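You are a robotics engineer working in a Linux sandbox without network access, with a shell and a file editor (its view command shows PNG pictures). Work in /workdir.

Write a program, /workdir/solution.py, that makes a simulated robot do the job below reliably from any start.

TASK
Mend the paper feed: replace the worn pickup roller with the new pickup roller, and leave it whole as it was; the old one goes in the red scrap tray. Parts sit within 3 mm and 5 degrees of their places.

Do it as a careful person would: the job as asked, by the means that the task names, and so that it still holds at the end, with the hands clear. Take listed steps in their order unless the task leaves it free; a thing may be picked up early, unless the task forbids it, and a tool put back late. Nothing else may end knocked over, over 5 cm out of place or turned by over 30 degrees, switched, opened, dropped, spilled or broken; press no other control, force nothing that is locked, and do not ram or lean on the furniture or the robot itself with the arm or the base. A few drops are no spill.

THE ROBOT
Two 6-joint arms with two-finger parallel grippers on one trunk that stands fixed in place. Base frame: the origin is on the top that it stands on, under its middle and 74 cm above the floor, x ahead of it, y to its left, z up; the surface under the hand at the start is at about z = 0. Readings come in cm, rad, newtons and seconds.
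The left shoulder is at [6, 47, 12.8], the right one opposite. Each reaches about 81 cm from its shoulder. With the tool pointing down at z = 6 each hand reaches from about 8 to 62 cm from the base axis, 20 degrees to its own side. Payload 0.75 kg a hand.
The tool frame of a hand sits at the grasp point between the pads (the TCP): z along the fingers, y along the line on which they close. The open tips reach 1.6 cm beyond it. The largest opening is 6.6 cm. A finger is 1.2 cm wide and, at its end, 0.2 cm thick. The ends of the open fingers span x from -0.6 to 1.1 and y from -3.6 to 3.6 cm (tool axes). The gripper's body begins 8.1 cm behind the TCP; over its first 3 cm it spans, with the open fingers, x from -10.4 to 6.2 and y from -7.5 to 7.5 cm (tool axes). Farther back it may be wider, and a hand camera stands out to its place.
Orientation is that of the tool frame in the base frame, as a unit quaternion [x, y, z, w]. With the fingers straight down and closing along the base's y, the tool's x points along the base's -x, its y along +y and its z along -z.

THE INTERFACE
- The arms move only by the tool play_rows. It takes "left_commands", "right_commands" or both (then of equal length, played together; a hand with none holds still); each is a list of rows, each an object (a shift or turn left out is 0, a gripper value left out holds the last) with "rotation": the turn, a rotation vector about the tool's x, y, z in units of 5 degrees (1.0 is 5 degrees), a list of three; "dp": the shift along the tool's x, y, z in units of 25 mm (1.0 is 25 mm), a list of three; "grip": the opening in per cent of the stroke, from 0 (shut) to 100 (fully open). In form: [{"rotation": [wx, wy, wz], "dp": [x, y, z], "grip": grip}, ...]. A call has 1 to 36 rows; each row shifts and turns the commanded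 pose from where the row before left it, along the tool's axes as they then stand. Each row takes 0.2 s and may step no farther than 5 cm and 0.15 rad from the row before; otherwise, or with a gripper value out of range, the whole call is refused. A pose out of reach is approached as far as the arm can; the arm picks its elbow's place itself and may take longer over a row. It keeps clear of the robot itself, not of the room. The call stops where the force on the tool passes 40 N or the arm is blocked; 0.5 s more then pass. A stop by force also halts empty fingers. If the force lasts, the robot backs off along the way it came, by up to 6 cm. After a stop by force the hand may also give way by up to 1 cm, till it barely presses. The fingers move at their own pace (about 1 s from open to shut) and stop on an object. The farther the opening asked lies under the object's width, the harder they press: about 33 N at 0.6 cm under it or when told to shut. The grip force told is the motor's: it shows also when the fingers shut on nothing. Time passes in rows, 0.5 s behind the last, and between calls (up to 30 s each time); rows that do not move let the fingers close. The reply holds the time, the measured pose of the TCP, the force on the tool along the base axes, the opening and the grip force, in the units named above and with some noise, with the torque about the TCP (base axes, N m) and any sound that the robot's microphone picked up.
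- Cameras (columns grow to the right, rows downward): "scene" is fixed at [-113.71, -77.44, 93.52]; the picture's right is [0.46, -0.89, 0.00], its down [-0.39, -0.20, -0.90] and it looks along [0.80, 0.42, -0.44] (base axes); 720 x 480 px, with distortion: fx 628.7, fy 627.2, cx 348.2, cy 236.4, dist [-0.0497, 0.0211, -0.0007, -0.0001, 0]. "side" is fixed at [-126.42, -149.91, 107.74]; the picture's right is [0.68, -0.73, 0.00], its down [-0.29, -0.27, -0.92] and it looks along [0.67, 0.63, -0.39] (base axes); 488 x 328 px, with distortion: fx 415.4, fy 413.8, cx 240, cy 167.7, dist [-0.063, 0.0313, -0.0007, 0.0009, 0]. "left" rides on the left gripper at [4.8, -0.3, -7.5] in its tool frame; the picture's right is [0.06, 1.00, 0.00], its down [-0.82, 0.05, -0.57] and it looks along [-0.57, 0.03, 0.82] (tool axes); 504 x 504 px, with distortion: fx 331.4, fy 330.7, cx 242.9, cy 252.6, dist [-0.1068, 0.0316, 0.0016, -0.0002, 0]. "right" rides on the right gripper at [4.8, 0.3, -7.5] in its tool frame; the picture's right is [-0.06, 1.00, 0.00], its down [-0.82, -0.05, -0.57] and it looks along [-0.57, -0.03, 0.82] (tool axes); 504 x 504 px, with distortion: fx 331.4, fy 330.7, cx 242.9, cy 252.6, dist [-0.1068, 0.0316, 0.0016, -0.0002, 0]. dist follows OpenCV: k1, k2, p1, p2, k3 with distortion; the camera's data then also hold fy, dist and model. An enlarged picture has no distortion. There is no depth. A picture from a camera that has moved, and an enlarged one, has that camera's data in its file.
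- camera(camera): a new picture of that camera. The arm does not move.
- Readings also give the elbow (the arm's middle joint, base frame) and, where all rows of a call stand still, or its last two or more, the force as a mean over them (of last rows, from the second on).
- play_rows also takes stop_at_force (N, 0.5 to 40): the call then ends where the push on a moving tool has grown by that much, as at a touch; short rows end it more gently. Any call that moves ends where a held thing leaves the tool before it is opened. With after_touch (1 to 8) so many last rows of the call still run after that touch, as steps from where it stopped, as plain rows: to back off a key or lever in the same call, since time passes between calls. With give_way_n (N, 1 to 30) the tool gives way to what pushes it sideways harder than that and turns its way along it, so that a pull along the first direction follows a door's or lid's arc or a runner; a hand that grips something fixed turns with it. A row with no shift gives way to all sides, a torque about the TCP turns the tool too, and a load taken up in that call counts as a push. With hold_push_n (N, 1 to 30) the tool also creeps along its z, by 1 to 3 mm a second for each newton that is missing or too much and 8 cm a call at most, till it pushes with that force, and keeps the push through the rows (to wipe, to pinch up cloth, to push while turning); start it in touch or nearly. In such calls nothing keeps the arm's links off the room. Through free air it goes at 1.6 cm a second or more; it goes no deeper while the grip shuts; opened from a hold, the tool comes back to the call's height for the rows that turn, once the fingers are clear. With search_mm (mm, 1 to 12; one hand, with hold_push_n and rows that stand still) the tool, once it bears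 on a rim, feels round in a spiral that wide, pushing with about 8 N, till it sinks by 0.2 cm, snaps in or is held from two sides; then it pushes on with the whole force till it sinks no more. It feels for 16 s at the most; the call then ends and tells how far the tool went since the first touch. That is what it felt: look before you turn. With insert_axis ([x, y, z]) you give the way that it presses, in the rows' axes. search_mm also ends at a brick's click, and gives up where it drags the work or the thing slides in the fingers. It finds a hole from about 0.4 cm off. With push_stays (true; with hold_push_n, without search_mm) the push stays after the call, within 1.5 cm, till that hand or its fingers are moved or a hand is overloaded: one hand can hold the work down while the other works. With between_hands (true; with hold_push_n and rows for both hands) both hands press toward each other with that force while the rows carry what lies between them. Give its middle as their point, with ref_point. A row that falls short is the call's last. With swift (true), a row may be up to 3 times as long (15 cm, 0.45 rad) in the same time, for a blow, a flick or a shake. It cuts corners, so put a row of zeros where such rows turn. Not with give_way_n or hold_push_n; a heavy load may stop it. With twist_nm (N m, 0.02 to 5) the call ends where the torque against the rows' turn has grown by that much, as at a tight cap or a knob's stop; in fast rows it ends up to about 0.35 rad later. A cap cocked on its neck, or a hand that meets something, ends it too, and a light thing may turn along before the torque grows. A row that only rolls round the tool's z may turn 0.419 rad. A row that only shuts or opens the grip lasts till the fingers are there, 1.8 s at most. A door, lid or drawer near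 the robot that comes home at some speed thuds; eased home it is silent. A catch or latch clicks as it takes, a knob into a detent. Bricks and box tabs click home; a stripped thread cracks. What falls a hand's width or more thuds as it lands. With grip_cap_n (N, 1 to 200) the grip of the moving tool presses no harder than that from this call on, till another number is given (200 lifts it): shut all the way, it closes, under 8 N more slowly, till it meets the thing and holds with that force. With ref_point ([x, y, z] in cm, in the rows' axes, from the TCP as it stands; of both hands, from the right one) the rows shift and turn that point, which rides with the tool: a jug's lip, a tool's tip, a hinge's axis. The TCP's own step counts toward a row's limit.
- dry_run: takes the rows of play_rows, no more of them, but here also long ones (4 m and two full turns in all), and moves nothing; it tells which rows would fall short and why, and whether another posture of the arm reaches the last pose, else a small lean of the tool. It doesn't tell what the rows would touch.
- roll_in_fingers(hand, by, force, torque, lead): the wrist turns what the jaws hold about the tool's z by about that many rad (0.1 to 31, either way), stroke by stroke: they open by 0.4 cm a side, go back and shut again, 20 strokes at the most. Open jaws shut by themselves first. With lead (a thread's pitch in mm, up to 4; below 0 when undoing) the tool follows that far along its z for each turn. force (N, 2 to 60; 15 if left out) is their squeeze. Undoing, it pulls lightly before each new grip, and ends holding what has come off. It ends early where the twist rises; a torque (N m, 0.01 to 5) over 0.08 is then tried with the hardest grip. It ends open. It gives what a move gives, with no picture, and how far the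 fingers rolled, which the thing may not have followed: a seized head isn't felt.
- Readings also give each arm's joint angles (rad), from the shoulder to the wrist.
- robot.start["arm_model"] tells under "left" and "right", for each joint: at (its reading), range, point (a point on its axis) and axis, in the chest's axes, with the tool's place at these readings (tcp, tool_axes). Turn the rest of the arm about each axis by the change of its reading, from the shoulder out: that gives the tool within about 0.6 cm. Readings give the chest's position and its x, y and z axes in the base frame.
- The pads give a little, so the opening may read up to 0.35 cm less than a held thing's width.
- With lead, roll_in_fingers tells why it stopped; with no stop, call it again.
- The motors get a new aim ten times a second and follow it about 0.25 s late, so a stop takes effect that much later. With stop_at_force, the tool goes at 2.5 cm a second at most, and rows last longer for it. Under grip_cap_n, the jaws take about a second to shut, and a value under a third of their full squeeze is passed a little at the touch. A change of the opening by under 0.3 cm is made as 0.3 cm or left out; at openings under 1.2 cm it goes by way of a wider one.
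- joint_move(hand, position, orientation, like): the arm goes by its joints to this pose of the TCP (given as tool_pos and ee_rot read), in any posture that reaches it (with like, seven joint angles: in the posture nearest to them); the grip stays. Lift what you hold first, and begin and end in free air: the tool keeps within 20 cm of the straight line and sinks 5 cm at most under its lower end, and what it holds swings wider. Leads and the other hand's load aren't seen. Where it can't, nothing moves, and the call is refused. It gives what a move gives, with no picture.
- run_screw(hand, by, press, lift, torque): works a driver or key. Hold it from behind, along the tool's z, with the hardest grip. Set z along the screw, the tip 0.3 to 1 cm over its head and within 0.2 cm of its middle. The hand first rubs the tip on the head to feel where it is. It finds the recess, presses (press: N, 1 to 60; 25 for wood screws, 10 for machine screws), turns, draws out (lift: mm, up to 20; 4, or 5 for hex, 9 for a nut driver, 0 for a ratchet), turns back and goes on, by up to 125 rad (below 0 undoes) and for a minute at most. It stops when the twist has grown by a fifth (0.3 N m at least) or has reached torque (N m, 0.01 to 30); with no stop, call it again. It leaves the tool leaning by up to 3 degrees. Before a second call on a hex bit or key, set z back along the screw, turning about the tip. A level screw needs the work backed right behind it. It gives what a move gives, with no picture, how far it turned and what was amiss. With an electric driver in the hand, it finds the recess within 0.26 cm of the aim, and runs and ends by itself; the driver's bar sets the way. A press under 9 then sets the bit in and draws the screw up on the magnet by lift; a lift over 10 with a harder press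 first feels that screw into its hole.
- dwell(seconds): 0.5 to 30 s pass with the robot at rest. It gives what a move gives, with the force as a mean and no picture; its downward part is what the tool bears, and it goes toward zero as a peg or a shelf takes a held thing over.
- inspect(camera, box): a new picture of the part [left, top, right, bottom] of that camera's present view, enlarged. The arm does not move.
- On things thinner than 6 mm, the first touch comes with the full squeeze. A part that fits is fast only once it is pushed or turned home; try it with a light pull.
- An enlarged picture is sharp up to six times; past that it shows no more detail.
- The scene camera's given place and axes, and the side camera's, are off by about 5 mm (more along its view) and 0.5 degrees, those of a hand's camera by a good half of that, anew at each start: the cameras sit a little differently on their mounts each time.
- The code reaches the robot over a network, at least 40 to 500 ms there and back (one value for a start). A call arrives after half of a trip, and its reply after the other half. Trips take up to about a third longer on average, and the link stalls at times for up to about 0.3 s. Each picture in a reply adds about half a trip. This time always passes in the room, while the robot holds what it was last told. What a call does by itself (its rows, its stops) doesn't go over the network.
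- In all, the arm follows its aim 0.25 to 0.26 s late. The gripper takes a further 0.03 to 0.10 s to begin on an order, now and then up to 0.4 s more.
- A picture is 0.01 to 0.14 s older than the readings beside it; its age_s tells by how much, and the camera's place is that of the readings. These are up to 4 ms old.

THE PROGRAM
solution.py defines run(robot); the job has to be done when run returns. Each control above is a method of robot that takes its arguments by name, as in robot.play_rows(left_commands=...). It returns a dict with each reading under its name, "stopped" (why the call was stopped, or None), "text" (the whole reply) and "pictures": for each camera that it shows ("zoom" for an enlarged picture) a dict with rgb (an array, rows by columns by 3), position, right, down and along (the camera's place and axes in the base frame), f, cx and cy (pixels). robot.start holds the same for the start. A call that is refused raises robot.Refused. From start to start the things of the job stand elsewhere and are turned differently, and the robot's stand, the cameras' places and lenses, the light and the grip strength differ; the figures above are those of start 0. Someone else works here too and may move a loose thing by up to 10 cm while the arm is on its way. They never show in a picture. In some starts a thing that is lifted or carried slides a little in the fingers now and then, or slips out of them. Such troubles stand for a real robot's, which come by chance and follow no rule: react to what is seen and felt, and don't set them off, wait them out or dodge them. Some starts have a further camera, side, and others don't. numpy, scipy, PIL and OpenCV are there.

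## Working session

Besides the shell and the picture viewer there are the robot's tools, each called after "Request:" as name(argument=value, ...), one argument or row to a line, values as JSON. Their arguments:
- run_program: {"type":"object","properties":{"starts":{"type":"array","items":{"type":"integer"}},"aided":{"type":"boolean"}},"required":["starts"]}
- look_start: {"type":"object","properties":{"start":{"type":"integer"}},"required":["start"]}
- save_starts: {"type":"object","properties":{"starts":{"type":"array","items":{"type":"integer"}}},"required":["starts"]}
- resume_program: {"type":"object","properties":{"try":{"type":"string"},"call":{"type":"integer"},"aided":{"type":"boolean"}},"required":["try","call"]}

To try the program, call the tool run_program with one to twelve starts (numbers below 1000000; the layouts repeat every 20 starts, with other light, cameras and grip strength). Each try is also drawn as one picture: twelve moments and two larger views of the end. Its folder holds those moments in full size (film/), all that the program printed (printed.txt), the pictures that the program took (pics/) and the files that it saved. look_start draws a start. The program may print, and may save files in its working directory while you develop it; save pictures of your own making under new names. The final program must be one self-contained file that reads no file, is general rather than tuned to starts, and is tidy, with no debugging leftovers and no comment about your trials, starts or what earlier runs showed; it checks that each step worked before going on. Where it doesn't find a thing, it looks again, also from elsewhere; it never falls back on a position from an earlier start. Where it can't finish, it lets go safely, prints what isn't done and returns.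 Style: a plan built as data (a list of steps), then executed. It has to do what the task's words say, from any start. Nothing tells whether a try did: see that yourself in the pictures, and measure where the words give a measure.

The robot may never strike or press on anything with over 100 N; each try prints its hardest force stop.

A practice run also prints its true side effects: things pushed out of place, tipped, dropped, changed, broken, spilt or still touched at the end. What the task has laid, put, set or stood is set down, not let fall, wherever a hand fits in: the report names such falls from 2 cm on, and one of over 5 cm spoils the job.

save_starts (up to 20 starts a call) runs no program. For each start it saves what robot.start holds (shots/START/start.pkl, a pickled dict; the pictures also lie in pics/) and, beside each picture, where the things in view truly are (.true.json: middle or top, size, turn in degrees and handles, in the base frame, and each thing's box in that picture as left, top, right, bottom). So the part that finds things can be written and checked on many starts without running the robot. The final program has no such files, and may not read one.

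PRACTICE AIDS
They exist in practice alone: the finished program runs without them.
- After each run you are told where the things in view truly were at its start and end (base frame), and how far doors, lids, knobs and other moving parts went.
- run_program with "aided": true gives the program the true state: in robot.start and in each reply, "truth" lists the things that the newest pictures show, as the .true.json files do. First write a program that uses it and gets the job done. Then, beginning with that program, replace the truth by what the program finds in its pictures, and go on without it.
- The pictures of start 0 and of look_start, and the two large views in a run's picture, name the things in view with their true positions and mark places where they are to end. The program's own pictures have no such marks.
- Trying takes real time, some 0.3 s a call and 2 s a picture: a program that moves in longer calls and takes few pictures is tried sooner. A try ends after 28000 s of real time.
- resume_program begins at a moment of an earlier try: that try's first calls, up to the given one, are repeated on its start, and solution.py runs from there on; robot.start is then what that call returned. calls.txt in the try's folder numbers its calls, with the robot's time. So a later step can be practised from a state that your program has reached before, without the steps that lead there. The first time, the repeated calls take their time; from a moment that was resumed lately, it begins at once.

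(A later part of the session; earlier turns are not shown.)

Request:
run_program(
  starts=[1213,2014,2115,2216,2317,2418,2519,2600,2701,2803,2906,3012],
  aided=true,
)

```text
start 1213: the program ran to its end; ended at 356 s after 282 calls; force stops 0; side effects: none; picture: runs/016_start1213/film.png
truly, at the start (base frame, cm): brake roller middle [19.0, -17.6, 4.4], turned -90.0 degrees; new pickup roller middle [28.6, -22.9, 1.7], turned 37.0 degrees; feed gear middle [19.0, -14.4, 6.9], turned -90.0 degrees; green shaft clip middle [19.0, -17.6, 6.9], turned -90.0 degrees; orange shaft clip middle [19.0, -14.4, 8.5], turned -90.0 degrees; worn pickup roller middle [19.0, -14.4, 4.4], turned -90.0 degrees; red scrap tray top [13.8, 7.6, 0.4], turned -66.0 degrees; box of gel pens middle [53.0, 41.0, 1.3], turned -82.0 degrees; leaflet middle [44.1, -16.1, 13.3], turned -89.0 degrees; ream of copy paper middle [50.8, -67.3, 7.5], turned 2.0 degrees; ream of copy paper middle [51.0, -67.0, 2.5], turned -2.0 degrees; box of label rolls middle [55.0, 80.0, 3.1], turned -97.0 degrees
truly, at the end (base frame, cm): brake roller middle [19.0, -17.6, 4.4], turned -90.0 degrees; new pickup roller middle [19.0, -14.4, 4.4], turned 52.0 degrees; feed gear middle [19.0, -14.4, 6.9], turned -90.0 degrees; green shaft clip middle [19.0, -17.6, 6.9], turned -90.0 degrees; orange shaft clip middle [19.0, -14.4, 8.5], turned -91.0 degrees; worn pickup roller middle [14.2, 7.3, 2.1], turned -90.0 degrees; red scrap tray top [13.9, 7.7, 0.4], turned -66.0 degrees; leaflet middle [44.1, -16.1, 13.3], turned -89.0 degrees; box of gel pens middle [53.0, 41.0, 1.3], turned -82.0 degrees; scrap tray middle [13.9, 7.7, 1.2], turned -66.0 degrees
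#282 The paper feed is mended.
#282 cpu 22.160792955999998

start 2014: the program ran to its end; ended at 343 s after 319 calls; force stops 0; side effects: none; picture: runs/016_start2014/film.png
truly, at the start (base frame, cm): brake roller middle [29.0, -2.6, 4.4], turned -90.0 degrees; new pickup roller middle [15.4, -14.4, 1.7], turned 112.0 degrees; feed gear middle [29.0, 0.6, 6.9], turned -90.0 degrees; green shaft clip middle [29.0, -2.6, 6.9], turned -90.0 degrees; orange shaft clip middle [29.0, 0.6, 8.5], turned -90.0 degrees; worn pickup roller middle [29.0, 0.6, 4.4], turned -90.0 degrees; red scrap tray top [15.2, 0.2, 0.4], turned 113.0 degrees; leaflet middle [57.7, 14.0, 13.3], turned -102.0 degrees; scrap tray middle [15.2, 0.2, 1.2], turned 113.0 degrees
truly, at the end (base frame, cm): brake roller middle [29.0, -2.6, 4.4], turned -90.0 degrees; new pickup roller middle [29.0, 0.6, 4.4], turned 112.0 degrees; feed gear middle [29.0, 0.6, 6.9], turned -89.0 degrees; green shaft clip middle [29.0, -2.6, 6.9], turned -90.0 degrees; orange shaft clip middle [29.0, 0.6, 8.5], turned -90.0 degrees; worn pickup roller middle [14.9, 0.3, 2.1], turned -88.0 degrees; red scrap tray top [15.2, 0.2, 0.4], turned 113.0 degrees; leaflet middle [57.7, 14.0, 13.3], turned -102.0 degrees; ream of copy paper middle [60.8, -52.3, 7.5], turned 2.0 degrees; scrap tray middle [15.2, 0.2, 1.2], turned 113.0 degrees
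#319 The paper feed is mended.
#319 cpu 26.58194448

start 2115: the program ran to its end; ended at 374 s after 355 calls; force stops 0; side effects: none; picture: runs/016_start2115/film.png
truly, at the start (base frame, cm): brake roller middle [34.0, -7.6, 4.4], turned -90.0 degrees; new pickup roller middle [26.3, -18.3, 1.7], turned -35.0 degrees; feed gear middle [34.0, -4.4, 6.9], turned -90.0 degrees; green shaft clip middle [34.0, -7.6, 6.9], turned -90.0 degrees; orange shaft clip middle [34.0, -4.4, 8.5], turned -90.0 degrees; worn pickup roller middle [34.0, -4.4, 4.4], turned -90.0 degrees; red scrap tray top [28.9, 16.6, 0.4], turned -72.0 degrees; scrap tray middle [28.9, 16.6, 1.2], turned -72.0 degrees; leaflet middle [56.9, 5.5, 13.3], turned -79.0 degrees
truly, at the end (base frame, cm): brake roller middle [34.0, -7.6, 4.4], turned -90.0 degrees; new pickup roller middle [34.0, -4.4, 4.4], turned -34.0 degrees; feed gear middle [34.0, -4.4, 6.9], turned -90.0 degrees; green shaft clip middle [34.0, -7.6, 6.9], turned -90.0 degrees; orange shaft clip middle [34.0, -4.4, 8.5], turned -89.0 degrees; worn pickup roller middle [29.1, 16.8, 2.1], turned -93.0 degrees; red scrap tray top [28.9, 16.6, 0.4], turned -72.0 degrees; scrap tray middle [28.9, 16.6, 1.2], turned -72.0 degrees
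#355 The paper feed is mended.
#355 cpu 26.86895101

start 2216: the program ran to its end; ended at 337 s after 351 calls; force stops 0; side effects: none; picture: runs/016_start2216/film.png
truly, at the start (base frame, cm): brake roller middle [29.0, -7.6, 4.4], turned -90.0 degrees; new pickup roller middle [24.7, -22.4, 1.7], turned -139.0 degrees; feed gear middle [29.0, -4.4, 6.9], turned -90.0 degrees; green shaft clip middle [29.0, -7.6, 6.9], turned -90.0 degrees; orange shaft clip middle [29.0, -4.4, 8.5], turned -90.0 degrees; worn pickup roller middle [29.0, -4.4, 4.4], turned -90.0 degrees; red scrap tray top [23.8, 17.4, 0.4], turned -89.0 degrees; leaflet middle [55.1, 2.8, 13.3], turned -92.0 degrees; scrap tray middle [23.8, 17.4, 1.2], turned -89.0 degrees
truly, at the end (base frame, cm): brake roller middle [29.0, -7.6, 4.4], turned -90.0 degrees; new pickup roller middle [29.0, -4.4, 4.4], turned -127.0 degrees; feed gear middle [29.0, -4.4, 6.9], turned -91.0 degrees; green shaft clip middle [29.0, -7.6, 6.9], turned -90.0 degrees; orange shaft clip middle [29.0, -4.4, 8.5], turned -91.0 degrees; worn pickup roller middle [23.5, 17.7, 2.1], turned -92.0 degrees; red scrap tray top [23.8, 17.4, 0.4], turned -89.0 degrees; scrap tray middle [23.8, 17.4, 1.2], turned -89.0 degrees
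#181 the new roller has been moved; following it
#351 The paper feed is mended.
#351 cpu 25.92613867

start 2317: the program ran to its end; ended at 403 s after 371 calls; force stops 0; side effects: none; picture: runs/016_start2317/film.png
truly, at the start (base frame, cm): brake roller middle [29.0, -12.6, 4.4], turned -90.0 degrees; new pickup roller middle [17.4, -18.8, 1.7], turned -111.0 degrees; feed gear middle [29.0, -9.4, 6.9], turned -90.0 degrees; green shaft clip middle [29.0, -12.6, 6.9], turned -90.0 degrees; orange shaft clip middle [29.0, -9.4, 8.5], turned -90.0 degrees; worn pickup roller middle [29.0, -9.4, 4.4], turned -90.0 degrees; red scrap tray top [34.5, 10.9, 0.4], turned -79.0 degrees; scrap tray middle [34.5, 10.9, 1.2], turned -79.0 degrees; leaflet middle [54.1, -15.9, 13.3], turned -94.0 degrees
truly, at the end (base frame, cm): brake roller middle [29.0, -12.6, 4.4], turned -90.0 degrees; new pickup roller middle [29.0, -9.4, 4.4], turned -111.0 degrees; feed gear middle [29.0, -9.4, 6.9], turned -91.0 degrees; green shaft clip middle [29.0, -12.6, 6.9], turned -90.0 degrees; orange shaft clip middle [29.0, -9.4, 8.5], turned -90.0 degrees; worn pickup roller middle [34.4, 11.1, 2.1], turned -93.0 degrees; red scrap tray top [34.4, 10.9, 0.4], turned -79.0 degrees; scrap tray middle [34.4, 10.9, 1.2], turned -79.0 degrees; leaflet middle [54.1, -15.9, 13.3], turned -94.0 degrees
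#38 the leaflet is nowhere to be seen; going on without it
#371 The paper feed is mended.
#371 cpu 29.156122283

start 2418: the program ran to its end; ended at 418 s after 340 calls; force stops 0; side effects: none; picture: runs/016_start2418/film.png
truly, at the start (base frame, cm): brake roller middle [34.0, -2.6, 4.4], turned -90.0 degrees; new pickup roller middle [27.8, 5.8, 1.7], turned 88.0 degrees; feed gear middle [34.0, 0.6, 6.9], turned -90.0 degrees; green shaft clip middle [34.0, -2.6, 6.9], turned -90.0 degrees; orange shaft clip middle [34.0, 0.6, 8.5], turned -90.0 degrees; worn pickup roller middle [34.0, 0.6, 4.4], turned -90.0 degrees; red scrap tray top [33.4, 18.3, 0.4], turned -100.0 degrees; leaflet middle [53.1, -11.9, 13.3], turned -95.0 degrees; scrap tray middle [33.4, 18.3, 1.2], turned -100.0 degrees
truly, at the end (base frame, cm): brake roller middle [34.0, -2.6, 4.4], turned -90.0 degrees; new pickup roller middle [34.0, 0.6, 4.4], turned 12.0 degrees; feed gear middle [34.0, 0.6, 6.9], turned -89.0 degrees; green shaft clip middle [34.0, -2.6, 6.9], turned -90.0 degrees; orange shaft clip middle [34.0, 0.6, 8.5], turned -87.0 degrees; worn pickup roller middle [33.5, 18.7, 2.1], turned -86.0 degrees; red scrap tray top [33.3, 18.3, 0.4], turned -100.0 degrees; scrap tray middle [33.3, 18.3, 1.2], turned -100.0 degrees; leaflet middle [53.1, -11.9, 13.3], turned -95.0 degrees
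#251 put the clip back and press it home: the clip does not sit well in the fingers
#340 The paper feed is mended.
#340 cpu 26.426289915

start 2519: the program ran to its end; ended at 384 s after 359 calls; force stops 0; side effects: none; picture: runs/016_start2519/film.png
truly, at the start (base frame, cm): brake roller middle [34.0, 2.4, 4.4], turned -90.0 degrees; new pickup roller middle [30.7, -16.2, 1.7], turned 49.0 degrees; feed gear middle [34.0, 5.6, 6.9], turned -90.0 degrees; green shaft clip middle [34.0, 2.4, 6.9], turned -90.0 degrees; orange shaft clip middle [34.0, 5.6, 8.5], turned -90.0 degrees; worn pickup roller middle [34.0, 5.6, 4.4], turned -90.0 degrees; red scrap tray top [34.9, 29.9, 0.4], turned -123.0 degrees; scrap tray middle [34.9, 29.9, 1.2], turned -123.0 degrees; leaflet middle [61.3, 6.9, 13.3], turned -108.0 degrees
truly, at the end (base frame, cm): brake roller middle [34.0, 2.4, 4.4], turned -90.0 degrees; new pickup roller middle [34.0, 5.6, 4.4], turned 50.0 degrees; feed gear middle [34.0, 5.6, 6.9], turned -87.0 degrees; green shaft clip middle [34.0, 2.4, 6.9], turned -90.0 degrees; orange shaft clip middle [34.0, 5.6, 8.5], turned -96.0 degrees; worn pickup roller middle [35.0, 29.8, 2.1], turned -84.0 degrees; red scrap tray top [34.9, 30.0, 0.4], turned -123.0 degrees; scrap tray middle [34.9, 30.0, 1.2], turned -123.0 degrees
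#359 The paper feed is mended.
#359 cpu 26.033742183

start 2600: the program ran to its end; ended at 344 s after 343 calls; force stops 0; side effects: none; picture: runs/016_start2600/film.png
truly, at the start (base frame, cm): brake roller middle [29.0, -12.6, 4.4], turned -90.0 degrees; new pickup roller middle [13.6, -7.1, 1.7], turned 142.0 degrees; feed gear middle [29.0, -9.4, 6.9], turned -90.0 degrees; green shaft clip middle [29.0, -12.5, 6.9], turned -90.0 degrees; orange shaft clip middle [29.0, -9.4, 8.5], turned -90.0 degrees; worn pickup roller middle [29.0, -9.4, 4.4], turned -90.0 degrees; red scrap tray top [28.7, 12.8, 0.4], turned -77.0 degrees; scrap tray middle [28.7, 12.8, 1.2], turned -77.0 degrees; leaflet middle [55.6, -18.9, 13.3], turned -98.0 degrees
truly, at the end (base frame, cm): brake roller middle [29.0, -12.6, 4.4], turned -90.0 degrees; new pickup roller middle [29.0, -9.4, 4.4], turned 143.0 degrees; feed gear middle [29.0, -9.4, 6.9], turned -90.0 degrees; green shaft clip middle [29.0, -12.5, 6.9], turned -90.0 degrees; orange shaft clip middle [29.0, -9.4, 8.5], turned -91.0 degrees; worn pickup roller middle [28.6, 13.4, 2.1], turned 90.0 degrees; red scrap tray top [28.7, 12.9, 0.4], turned -77.0 degrees; scrap tray middle [28.7, 12.9, 1.2], turned -77.0 degrees; leaflet middle [55.6, -18.9, 13.3], turned -98.0 degrees
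#343 The paper feed is mended.
#343 cpu 28.224693057

start 2701: the program ran to its end; ended at 409 s after 341 calls; force stops 0; side effects: none; picture: runs/016_start2701/film.png
truly, at the start (base frame, cm): brake roller middle [34.0, 2.4, 4.4], turned -90.0 degrees; new pickup roller middle [25.2, -2.1, 1.7], turned 131.0 degrees; feed gear middle [34.0, 5.6, 6.9], turned -90.0 degrees; green shaft clip middle [34.0, 2.5, 6.9], turned -90.0 degrees; orange shaft clip middle [34.0, 5.6, 8.5], turned -90.0 degrees; worn pickup roller middle [34.0, 5.6, 4.4], turned -90.0 degrees; red scrap tray top [30.3, 27.2, 0.4], turned -63.0 degrees; scrap tray middle [30.3, 27.2, 1.2], turned -63.0 degrees; leaflet middle [58.4, 13.3, 13.3], turned -78.0 degrees
truly, at the end (base frame, cm): brake roller middle [34.0, 2.4, 4.4], turned -90.0 degrees; new pickup roller middle [34.0, 5.6, 4.4], turned 132.0 degrees; feed gear middle [34.0, 5.6, 6.9], turned -88.0 degrees; green shaft clip middle [34.0, 2.5, 6.9], turned -90.0 degrees; orange shaft clip middle [34.0, 5.6, 8.5], turned -100.0 degrees; worn pickup roller middle [30.2, 27.2, 2.1], turned -85.0 degrees; red scrap tray top [30.3, 27.2, 0.4], turned -63.0 degrees; scrap tray middle [30.3, 27.2, 1.2], turned -63.0 degrees; leaflet middle [58.4, 13.3, 13.3], turned -78.0 degrees
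#341 The paper feed is mended.
#341 cpu 23.944095005999998

start 2803: the program ran to its end; ended at 482 s after 394 calls; force stops 0; side effects: none; picture: runs/016_start2803/film.png
truly, at the start (base frame, cm): brake roller middle [24.0, -7.6, 4.4], turned -90.0 degrees; new pickup roller middle [24.2, 7.2, 1.7], turned 108.0 degrees; feed gear middle [24.0, -4.4, 6.9], turned -90.0 degrees; green shaft clip middle [24.0, -7.5, 6.9], turned -90.0 degrees; orange shaft clip middle [24.0, -4.4, 8.5], turned -90.0 degrees; worn pickup roller middle [24.0, -4.4, 4.4], turned -90.0 degrees; red scrap tray top [12.9, 17.5, 0.4], turned -122.0 degrees; leaflet middle [43.3, 1.7, 13.3], turned -89.0 degrees; scrap tray middle [12.9, 17.5, 1.2], turned -122.0 degrees
truly, at the end (base frame, cm): brake roller middle [24.0, -7.6, 4.4], turned -90.0 degrees; new pickup roller middle [24.0, -4.4, 4.4], turned -73.0 degrees; feed gear middle [24.0, -4.4, 6.9], turned -90.0 degrees; green shaft clip middle [24.0, -7.5, 6.9], turned -90.0 degrees; orange shaft clip middle [24.0, -4.4, 8.5], turned -90.0 degrees; worn pickup roller middle [13.0, 17.6, 2.1], turned 91.0 degrees; red scrap tray top [12.9, 17.6, 0.4], turned -122.0 degrees; scrap tray middle [12.9, 17.6, 1.2], turned -122.0 degrees; leaflet middle [43.3, 1.7, 13.3], turned -89.0 degrees; ream of copy paper middle [55.8, -57.3, 7.5], turned 2.0 degrees; box of gel pens middle [58.0, 51.0, 1.3], turned -82.0 degrees
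#394 The paper feed is mended.
#394 cpu 30.117790411999998

start 2906: the program ran to its end; ended at 374 s after 358 calls; force stops 0; side effects: none; picture: runs/016_start2906/film.png
truly, at the start (base frame, cm): brake roller middle [29.0, -7.6, 4.4], turned -90.0 degrees; new pickup roller middle [17.7, -9.2, 1.7], turned 48.0 degrees; feed gear middle [29.0, -4.4, 6.9], turned -90.0 degrees; green shaft clip middle [29.0, -7.6, 6.9], turned -90.0 degrees; orange shaft clip middle [29.0, -4.4, 8.5], turned -90.0 degrees; worn pickup roller middle [29.0, -4.4, 4.4], turned -90.0 degrees; red scrap tray top [26.6, 19.8, 0.4], turned -98.0 degrees; scrap tray middle [26.6, 19.8, 1.2], turned -98.0 degrees; leaflet middle [53.8, -10.1, 13.3], turned -101.0 degrees
truly, at the end (base frame, cm): brake roller middle [29.0, -7.6, 4.4], turned -90.0 degrees; new pickup roller middle [29.0, -4.4, 4.4], turned 48.0 degrees; feed gear middle [29.0, -4.4, 6.9], turned -90.0 degrees; green shaft clip middle [29.0, -7.6, 6.9], turned -90.0 degrees; orange shaft clip middle [29.0, -4.4, 8.5], turned -89.0 degrees; worn pickup roller middle [26.6, 20.2, 2.1], turned 88.0 degrees; red scrap tray top [26.6, 19.9, 0.4], turned -98.0 degrees; scrap tray middle [26.6, 19.9, 1.2], turned -98.0 degrees; leaflet middle [53.8, -10.1, 13.3], turned -101.0 degrees
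#358 The paper feed is mended.
#358 cpu 26.326464791

start 3012: the program ran to its end; ended at 341 s after 296 calls; force stops 0; side effects: none; picture: runs/016_start3012/film.png
truly, at the start (base frame, cm): brake roller middle [19.0, -17.6, 4.4], turned -90.0 degrees; new pickup roller middle [27.0, -8.6, 1.7], turned -77.0 degrees; feed gear middle [19.0, -14.4, 6.9], turned -90.0 degrees; green shaft clip middle [19.0, -17.6, 6.9], turned -90.0 degrees; orange shaft clip middle [19.0, -14.4, 8.5], turned -90.0 degrees; worn pickup roller middle [19.0, -14.4, 4.4], turned -90.0 degrees; red scrap tray top [17.6, 3.3, 0.4], turned -68.0 degrees; box of gel pens middle [53.0, 41.0, 1.3], turned -82.0 degrees; leaflet middle [43.8, -9.6, 13.3], turned -85.0 degrees; box of label rolls middle [55.0, 80.0, 3.1], turned -97.0 degrees; ream of copy paper middle [50.8, -67.3, 7.5], turned 2.0 degrees
truly, at the end (base frame, cm): brake roller middle [19.0, -17.6, 4.4], turned -90.0 degrees; new pickup roller middle [19.0, -14.4, 4.4], turned 12.0 degrees; feed gear middle [19.0, -14.4, 6.9], turned -104.0 degrees; green shaft clip middle [19.0, -17.6, 6.9], turned -90.0 degrees; orange shaft clip middle [19.0, -14.4, 8.5], turned -90.0 degrees; worn pickup roller middle [17.8, 3.2, 2.1], turned -92.0 degrees; red scrap tray top [17.6, 3.3, 0.4], turned -68.0 degrees; leaflet middle [43.8, -9.6, 13.3], turned -85.0 degrees; box of gel pens middle [53.0, 41.0, 1.3], turned -82.0 degrees; scrap tray middle [17.6, 3.3, 1.2], turned -68.0 degrees; ream of copy paper middle [50.8, -67.3, 7.5], turned 2.0 degrees
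#56 take the gear off: the gear has slipped out of the fingers
#296 The paper feed is mended.
#296 cpu 21.858065409
```

```bash
cd /workdir; ls; wc -l src/*.py; cat build.sh
```

```text
ba.py
build.sh
core.py
ex1.py
ex2.py
ex3.py
ex4.py
ex5.py
fit0.pkl
fit1.pkl
fit2.pkl
fit3.pkl
lab.py
lib0.py
model0.py
mont.py
moves.py
pics
runs
shots
slides.py
solution.py
src
start0
sub.py
t1.py
t10.py
t11.py
t12.py
t13.py
t14.py
t15.py
t16.py
t2.py
t3.py
t4.py
t5.py
t6.py
t7.py
t8.py
t9.py
v
vis.py
  196 src/a_geometry.py
  138 src/b_vision.py
  105 src/c_models.py
  302 src/d_arm.py
   84 src/e_find.py
  503 src/f_job.py
   40 src/g_run.py
   62 src/y_aided.py
   72 src/z_dev.py
 1502 total
#!/bin/bash
cd /workdir/src
case $1 in
aided) cat a_geometry.py b_vision.py c_models.py d_arm.py f_job.py y_aided.py z_dev.py > ../solution.py;;
dev) cat a_geometry.py b_vision.py c_models.py d_arm.py e_find.py f_job.py g_run.py z_dev.py > ../solution.py;;
final) cat a_geometry.py b_vision.py c_models.py d_arm.py e_find.py f_job.py g_run.py > ../solution.py;;
esac
cd ..; python3 -c "import solution"
```

```bash
cd /workdir; cat src/a_geometry.py src/b_vision.py src/c_models.py
```

```text
"""Mend the paper feed: swap the worn pickup roller for the new one and rebuild the shaft.

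Lengths are in cm, angles in rad unless named as degrees, forces in N. Poses are 4 x 4 matrices.
"""
from dataclasses import dataclass

import cv2
import numpy as np
from scipy.spatial.transform import Rotation

# ---------------------------------------------------------------- geometry

UP = np.array([0., 0., 1.])


def pose(rotation=None, position=(0, 0, 0)):
    T = np.eye(4)
    T[:3, 3] = position
    if rotation is not None:
        T[:3, :3] = rotation
    return T


def inv(T):
    return pose(T[:3, :3].T, -T[:3, :3].T @ T[:3, 3])


def apply(T, points):
    return np.asarray(points, float) @ T[:3, :3].T + T[:3, 3]


def norm(v):
    return np.linalg.norm(v, axis=-1)


def normed(v):
    return v / np.maximum(np.linalg.norm(v, axis=-1, keepdims=True), 1e-9)


def turn(vector):
    return Rotation.from_rotvec(vector).as_matrix()


def rotvec(T):
    return Rotation.from_matrix(T[:3, :3]).as_rotvec()


def nudge(d):
    return pose(turn(d[3:]), d[:3])


def twist(T):
    return np.r_[T[:3, 3], rotvec(T)]


def nearest_rotation(columns):
    u, _, vt = np.linalg.svd(np.array(columns, float).T)
    return u @ vt


def align(a, b):
    """The smallest rotation that takes the direction a to the direction b."""
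    axis = np.cross(a, b)
    return turn(normed(axis) * np.arctan2(norm(axis), np.dot(a, b)))


def raised(T, height):
    return pose(position=height * UP) @ T


def circle(radius, height=0., count=24):
    angles = np.arange(count) * 2 * np.pi / count
    return np.c_[radius * np.cos(angles), radius * np.sin(angles), np.full(count, height)]


def tilt(T):
    """The angle between a pose's z and the z of the frame that it is given in, in degrees."""
    return np.degrees(np.arccos(np.clip(T[2, 2], -1, 1)))


def pointing_down(yaw, lean=0.):
    """Tool axes for fingers down, turned by yaw degrees and leaning back by lean degrees."""
    return turn(np.radians(yaw) * UP) @ turn([0, np.radians(lean), 0]) @ np.diag([-1., 1., -1.])


# ---------------------------------------------------------------- solids
# A solid's cue is the mix of picture channels that falls from inside to outside across its outline.
# A solid without a cue only hides things and stands in the way.

LIGHT, BLUE, GREEN = np.eye(3)
DARK, WARM = -LIGHT, -BLUE
ORANGE, BEIGE, SLATE = normed(np.array([[0, -1, -0.35], [0, -0.5, 0.9], [-1, -0.7, 0]]))


class Box:
    def __init__(self, x, y, z, cue=None, fillet=0.):
        self.low, self.high = np.array([x, y, z], float).T
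        self.cue, self.fillet = cue, fillet

    def outline(self, eye, step):
        low, high, axes = self.low + self.fillet, self.high - self.fillet, np.eye(3)
        for k in range(3):
            i, j = (k + 1) % 3, (k + 2) % 3
            n = max(1, int((high[k] - low[k]) / step))
            for si, sj in ((1, 1), (1, -1), (-1, 1), (-1, -1)):
                points = np.zeros((n, 3))
                points[:, k] = low[k] + (np.arange(n) + 0.5) / n * (high[k] - low[k])
                points[:, i], points[:, j] = (high if si > 0 else low)[i], (high if sj > 0 else low)[j]
                if (si * (eye[i] - points[0, i]) > 0) != (sj * (eye[j] - points[0, j]) > 0):
                    yield points, np.tile(axes[k], (n, 1)), np.tile(si * axes[i] + sj * axes[j], (n, 1))

    def span(self, starts, ways, pad):
        a, b = (self.low - pad - starts) / ways, (self.high + pad - starts) / ways
        return np.minimum(a, b).max(1), np.maximum(a, b).min(1)

    def distance(self, points):
        out = np.maximum(self.low - points, points - self.high)
        return norm(np.maximum(out, 0)) + np.minimum(out.max(1), 0)


class Drum:
    def __init__(self, radius, z, cue=None, fillet=0., at=(0, 0)):
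        self.radius, self.z, self.cue, self.fillet, self.at = radius, z, cue, fillet, np.array(at, float)

    def rim(self, step):
        outward = circle(1, count=max(14, int(3 * np.pi * self.radius / step)))
        return outward, np.cross(UP, outward)

    def outline(self, eye, step):
        radius, low, high = self.radius - self.fillet, self.z[0] + self.fillet, self.z[1] - self.fillet
        outward, along = self.rim(step)
        for z, sign in ((high, 1), (low, -1)):
            points = np.r_[self.at, z] + radius * outward
            on = (np.sum((eye - points) * outward, 1) > 0) != (sign * (eye[2] - z) > 0)
            yield points[on], along[on], outward[on] + sign * UP
        to_eye = eye[:2] - self.at
        if norm(to_eye) > 1.5 * radius:
            n = max(1, int(1.5 * (high - low) / step))
            for sign in (-1, 1):
                angle = np.arctan2(to_eye[1], to_eye[0]) + sign * np.arccos(radius / norm(to_eye))
                side = np.array([np.cos(angle), np.sin(angle), 0])
                points = np.r_[self.at, low] + radius * side + np.outer((np.arange(n) + 0.5) / n, (high - low) * UP)
                yield points, np.tile(UP, (n, 1)), np.tile(side, (n, 1))

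    def span(self, starts, ways, pad):
        off = starts[:, :2] - self.at
        a, b = np.sum(ways[:, :2] ** 2, 1), np.sum(off * ways[:, :2], 1)
        square = b * b - a * (np.sum(off * off, 1) - (self.radius + pad) ** 2)
        root = np.sqrt(np.maximum(square, 0))
        ends = (np.array(self.z)[:, None] - starts[:, 2]) / ways[:, 2]
        return (np.maximum((-b - root) / a, ends.min(0)),
                np.where(square > 0, np.minimum((-b + root) / a, ends.max(0)), -1))

    def distance(self, points):
        out = np.c_[norm(points[:, :2] - self.at) - self.radius,
                    np.maximum(self.z[0] - points[:, 2], points[:, 2] - self.z[1])]
        return norm(np.maximum(out, 0)) + np.minimum(out.max(1), 0)


class Ring(Drum):
    """A circle drawn on a face that looks up (facing 1) or down (facing -1)."""
    span = None

    def __init__(self, radius, z, cue, at=(0, 0), facing=1):
        super().__init__(radius, (z, z), cue, 0., at)
        self.facing = facing

    def outline(self, eye, step):
        if self.facing * (eye[2] - self.z[0]) > 0:
            outward, along = self.rim(step)
            yield np.r_[self.at, self.z[0]] + self.radius * outward, along, outward


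class Edge:
    """A straight piece of outline."""
    span, fillet = None, 0.

    def __init__(self, start, end, outward, cue, count):
        self.start, self.way, self.outward = np.array(start, float), np.subtract(end, start), np.array(outward, float)
        self.cue, self.count = cue, count

    def outline(self, eye, step):
        n = self.count
        yield (self.start + np.outer(np.arange(1, n + 1) / (n + 1), self.way),
               np.tile(normed(self.way), (n, 1)), np.tile(self.outward, (n, 1)))


def hides(solid, points, eye, pad=0.):
    """Which of the points the solid hides from the eye."""
    if solid.span is None:
        return np.zeros(len(points), bool)
    ways = eye - points
    enter, leave = solid.span(points, np.where(np.abs(ways) < 1e-9, 1e-9, ways), pad)
    return (leave > np.maximum(enter + 1e-4, 0.01)) & (enter < 1)


# ---------------------------------------------------------------- pictures

class View:
    """One picture with its lens. `blind` marks the pixels that the fingers cover."""

    def __init__(self, picture):
        self.rgb = np.asarray(picture['rgb'])
        self.size = np.array(self.rgb.shape[1::-1])
        self.told = pose(nearest_rotation([picture[k] for k in ('right', 'down', 'along')]), picture['position'])
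        self.focal = np.array([picture['f'], picture.get('fy') or picture['f']], float)
        self.centre = np.array([picture['cx'], picture['cy']], float)
        self.dist = np.zeros(5) if picture.get('dist') is None else np.array(picture['dist'], float)
        self.blind = np.zeros(self.rgb.shape[:2], bool)
        self._tones = {}

    def pixels(self, points):
        """Where points of the camera's frame fall in the picture."""
        points = np.atleast_2d(points)
        x, y = (points[:, :2] / np.maximum(points[:, 2:], 1e-3)).T
        k1, k2, p1, p2, k3 = self.dist
        r2 = np.minimum(x * x + y * y, 3.0)
        gain = 1 + r2 * (k1 + r2 * (k2 + r2 * k3))
        return np.c_[x * gain + 2 * p1 * x * y + p2 * (r2 + 2 * x * x),
                     y * gain + p1 * (r2 + 2 * y * y) + 2 * p2 * x * y] * self.focal + self.centre

    def rays(self, pixels):
        lens = np.array([[self.focal[0], 0, self.centre[0]], [0, self.focal[1], self.centre[1]], [0, 0, 1]])
        xy = cv2.undistortPoints(np.asarray(pixels, float).reshape(-1, 1, 2), lens, self.dist).reshape(-1, 2)
        return np.c_[xy, np.ones(len(xy))]

    def sees(self, points):
        """Which points of the camera's frame lie in the picture, clear of the fingers."""
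        pixels = self.pixels(points)
        column, row = np.clip(pixels, 0, self.size - 1).astype(int).T
        return (np.atleast_2d(points)[:, 2] > 1) & np.all((pixels > 3) & (pixels < self.size - 4), 1) & ~self.blind[row, column]

    def tone(self, blur):
        """The picture as the channels light, blue and green."""
        if blur not in self._tones:
            red, green, blue = np.moveaxis(cv2.GaussianBlur(self.rgb.astype(np.float32), (0, 0), blur), 2, 0)
            mean = (red + green + blue) / 3
            self._tones[blur] = np.dstack([mean / 128, 1.5 * (blue - red) / (mean + 40),
                                           (2 * green - red - blue) / (mean + 40)])
        return self._tones[blur]

    def table_tint(self):
        """The tint of the table, which is the bluest of the large surfaces."""
        tones = self.tone(2.0).reshape(-1, 3)
        tones = tones[tones[:, 0] > 0.55]
        level = np.percentile(tones[:, 1], 85)
        return np.median(tones[np.abs(tones[:, 1] - level) < 0.08], 0) * [0, 1, 1]


def contour(view, solids, T, others=(), step=0.2):
    """The visible outline of solids at the pose T in the camera: points, pixels, outward normals and cues."""
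    eye, pieces = inv(T)[:3, 3], []
    for k, solid in enumerate(solids):
        for points, along, outward in solid.outline(eye, step) if solid.cue is not None else ():
            normal = normed(np.cross(along, points - eye))
            normal *= np.where(np.sum(normal * outward, 1) < 0, -1, 1)[:, None]
            pieces.append((points + solid.fillet * normal, along, normal,
                           np.tile(solid.cue, (len(points), 1)), np.full(len(points), k)))
    points, along, normal, cue, owner = (np.concatenate(column) for column in zip(*pieces))
    keep = view.sees(apply(T, points))
    beside = points + 0.03 * normal
    for k, solid in enumerate(solids):
        pad = 0. if isinstance(solid, Box) and not solid.fillet else 0.06
        keep &= (owner == k) | ~hides(solid, beside + 0.02 * UP, eye, pad)
        if solid.cue is not None:
            keep &= (owner == k) | (cue @ solid.cue < 0.99) | ~hides(solid, beside, 2 * points - eye, 0.06)
    for place, group in others:
        local = apply(inv(place) @ T, points)
        for solid in group:
            keep &= ~hides(solid, local, inv(place)[:3, 3], 0.12)
    points, along, normal, cue = points[keep], along[keep], normal[keep], cue[keep]
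    pixels = view.pixels(apply(T, points))
    across = normed(view.pixels(apply(T, points + 0.01 * along)) - pixels)[:, ::-1] * [1, -1]
    across *= np.where(np.sum(across * (view.pixels(apply(T, points + 0.01 * normal)) - pixels), 1) < 0, -1, 1)[:, None]
    return points, pixels, across, cue


def find_edges(view, pixels, across, cue, reach):
    """How far along each normal its cue steps down, and how clear the step is (0 to 1)."""
    blur = 1.0 if reach < 7 else 2.0
    count = int(np.ceil(2 * reach / blur)) + 3
    offsets = np.arange(-count, count + 1) * blur / 2
    profile = 0
    for aside in (-1.5 * blur, 0, 1.5 * blur):
        at = (pixels + aside * across[:, ::-1] * [-1, 1])[:, None] + across[:, None] * offsets[None, :, None]
        at = at.astype(np.float32)
        tones = cv2.remap(view.tone(blur), at[..., 0], at[..., 1], cv2.INTER_LINEAR, borderMode=cv2.BORDER_REPLICATE)
        profile = profile + np.einsum('ijk,ik->ij', tones, cue) / 3
    fall, offsets = profile[:, :-4] - profile[:, 4:], offsets[3:-3]
    before, here, after = fall[:, :-2], fall[:, 1:-1], fall[:, 2:]
    peak = (here >= before) & (here > after) & (here > 0.035)
    score = np.where(peak, np.sqrt(np.clip(here, 0, 0.4)) * np.exp(-0.7 * (offsets / reach) ** 2), 0)
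    best = np.arange(len(score)), score.argmax(1)
    a, b, c = before[best], here[best], after[best]
    fine = np.clip(0.5 * (a - c) / np.minimum(a - 2 * b + c, -1e-9), -1, 1) * blur / 2
    return offsets[best[1]] + fine, np.where(score.max(1) > 0, np.clip(b / 0.15, 0, 1), 0)


@dataclass
class Fit:
    pose: np.ndarray
    share: float
    information: np.ndarray


def track(view, solids, T, spread, reach, pivot=(0, 0, 0), others=(), step=0.2):
    """Pull the solids' pose T in the camera onto the picture's edges, searching `reach` pixels at first.

    `spread` tells how far T may be off along and about the solids' own axes. The fit's share is the
    part of the outline that ends up on an edge.
    """
    centre, first, stiffness = pose(position=pivot), T, np.diag(1 / np.square(spread))
    reaches = [3, 2.5]
    while reaches[0] < reach:
        reaches.insert(0, min(reach, reaches[0] * 1.5))
    for reach in reaches:
        points, pixels, across, cue = contour(view, solids, T, others, step)
        if len(points) < 8:
            return Fit(T, 0., stiffness)
        offset, clear = find_edges(view, pixels, across, cue, reach)
        target = pixels + across * offset[:, None]
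        for part in (0.5, 0.35, 0.25, 0.2):
            now = view.pixels(apply(T, points))
            miss = np.sum((target - now) * across, 1)
            moved = [view.pixels(apply(T @ centre @ nudge(1e-4 * e), points - pivot)) for e in np.eye(6)]
            slope = np.sum((np.array(moved) - now) * across, 2).T / 1e-4
            scale = max(0.7, reach * part)
            weight = clear / (1 + (miss / scale) ** 2) ** 2 / (2 * scale) ** 2
            information = slope.T @ (slope * weight[:, None]) + stiffness
            pull = slope.T @ (weight * miss) - stiffness @ twist(inv(first @ centre) @ T @ centre)
            T = T @ centre @ nudge(np.linalg.solve(information, pull)) @ inv(centre)
    return Fit(T, np.mean((np.abs(miss) < 1.5) & (clear > 0)), information)


# ---------------------------------------------------------------- the shapes of things

# The paper feed without the parts of the pickup shaft; its origin is on the table under that shaft.
FEED = [
    Box((-3.81, 4.41), (-8.8, 7.6), (0, 0.3), WARM),                    # flange
    Box((-3.21, 4.01), (-7.22, 6.0), (0.3, 2.26)),                      # housing
    Box((-3.24, 4.04), (-7.25, 6.03), (2.16, 2.36), WARM),              # top plate
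    Box((-1.4, 4.0), (-7.21, -5.22), (2.3, 5.81), DARK, 0.2),           # paper guide
    Box((-1.3, 3.9), (-5.3, -4.9), (2.5, 5.55)),
    Drum(1.5, (2.88, 5.95), DARK, 0.1, at=(0, -3.16)),                  # brake roller and its clip
    Drum(1.07, (5.95, 6.1), GREEN, at=(0, -3.16)),
    Drum(0.83, (6.15, 7.57), GREEN, 0.15, at=(0, -3.16)),
    Drum(1.32, (6.25, 7.0), at=(0, 3.2)),                               # pinion
    Drum(0.35, (2.4, 6.25), at=(0, 3.2)),
    Ring(0.3, 7.14, LIGHT, at=(0, 3.21)),
    Box((1.97, 3.85), (3.25, 5.17), (2.5, 4.11), BLUE, 0.14),           # solenoid
    Box((1.93, 3.87), (2.8, 3.15), (2.5, 4.1)),
    Box((1.93, 3.87), (5.26, 5.6), (2.5, 4.1)),
    Drum(0.69, (2.6, 2.72), ORANGE),                                    # collar and pickup shaft
    Drum(0.35, (2.7, 8.6)),
]
FEED_PIVOT = np.array([0, 0, 6.])
GREEN_CLIP = np.array([0, -3.16, 7.2])
SHAFT_TOP = 8.65
TRAY = Box((-6.5, 6.5), (-5, 5), (0, 2.4))
TRAY_FLOOR = 0.4
LEAFLET = Box((0, 20), (-50, 50), (0, 30))      # its face and what lies behind it, whichever way it is shifted sideways
LEAFLET_LEAN = 0.46
MAST = [Drum(5.5, (0, 5)), Drum(3, (0, 60))]


@dataclass
class Part:
    """A round part; its own frame has z along the bore and the origin in the middle of its underside."""
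    name: str
    radius: float
    height: float
    seat: float             # the height of its underside on the shaft
    hold: float             # how far above its underside the fingertips take it
    solids: list            # what the cameras follow
    hull: list              # what it fills
    patch: tuple            # the colour, height and area of the patch by which it is found
    paint: list             # the colour, radius and height of circles by which it is told from other things
    where: str              # 'shaft', 'hand', 'table', 'tray' or 'lost'
    place: np.ndarray = None

    @property
    def middle(self):
        return self.height / 2 * UP

    @property
    def span(self):
        return np.hypot(self.radius, self.height / 2)


def make_parts():
    def roller(name, radius, tyre, colour, where):
        solids = [Ring(0.424, 3.4, DARK), Drum(1.04, (3.24, 3.4), BLUE, 0.05), Drum(radius, (0.21, 3.24), tyre, 0.1)]
        return Part(name, radius, 3.4, 2.7, 1.1, solids, [Drum(1.5, (0, 3.4))], ('blue', 3.4, 2.8),
                    [('blue', 0.72, 3.4), (colour, 1.27, 3.24)], where)

    clip = [Drum(0.8, (0.05, 0.8), ORANGE), Drum(0.8, (0.4, 1.4), ORANGE, 0.13)]
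    gear = [Ring(0.424, 1.6, DARK), Drum(0.75, (0.5, 1.6)), Ring(0.8, 1.61, LIGHT), Ring(1.74, 0.8, DARK)]
    parts = [Part('clip', 0.8, 1.4, 7.8, 0.3, clip, [Drum(0.8, (0, 1.4))], ('orange', 0.8, 2.8),
                  [('orange', 0.45, 1.4)], 'shaft'),
             Part('gear', 1.95, 1.6, 6.1, 0.1, gear, [Drum(2.0, (0, 0.82)), Drum(0.8, (0.8, 1.6))], ('cream', 0.7, 11),
                  [('cream', 1.3, 0.6)], 'shaft'),
             roller('worn roller', 1.495, BEIGE, 'cream', 'shaft'),
             roller('new roller', 1.485, SLATE, 'grey', 'lost')]
    return {part.name: part for part in parts}


TIP = 1.66                  # how far the fingertips reach beyond the TCP
PAD_MIDDLE = 0.28           # the middle of the pads along the tool's x
FULL_OPENING = 6.6
FINGER_EDGE = np.array([(1.463, 1.565, -1.5), (0.83, 0.18, 1.694), (0.83, 0, 1.694),
                        (-0.144, -0.014, 1.662), (-1.511, 0.371, -2)])
FINGER_SHADE = np.vstack([[(2.2, 9, -3), (2.0, 3.5, -2.2)], FINGER_EDGE, [(-2.3, 0.55, -4), (-3.4, 0.7, -7), (-4, 9, -7)]])


def on_finger(points, side, opening):
    return (points + [0, opening / 2, 0]) * [1, side, 1]


def finger_edges(opening):
    edges = []
    for side in (-1, 1):
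        a, b, c, d, e = on_finger(FINGER_EDGE, side, opening)
        edges += [Edge(a, b, (1, 0, 0.5), DARK, 25), Edge(b, c, (1, 0, 1), DARK, 2),
                  Edge(c, d, (0, -side, 0), DARK, 10), Edge(d, e, (0, -side, 0), DARK, 25)]
    return edges


def hand_points(opening):
    """Points all over the fingers, the camera and the gripper's body, in the tool's frame."""
    def grid(xs, ys, zs):
        return np.stack(np.meshgrid(xs, ys, zs), -1).reshape(-1, 3)

    finger = np.vstack([grid(np.linspace(-0.3 - 0.35 * d, 0.9 + 0.2 * d, 3), np.linspace(0, 0.25 + 0.45 * d, 3), [TIP - d])
                        for d in np.arange(0, 9.6, 0.8)])
    return np.vstack([on_finger(finger, -1, opening), on_finger(finger, 1, opening),
                      grid(np.linspace(2.5, 7.5, 5), np.linspace(-2.5, 2.5, 5), [-6, -7.5]),
                      grid(np.linspace(-10.4, 6.2, 12), np.linspace(-7.5, 7.5, 11), [-8.1, -11])])
```

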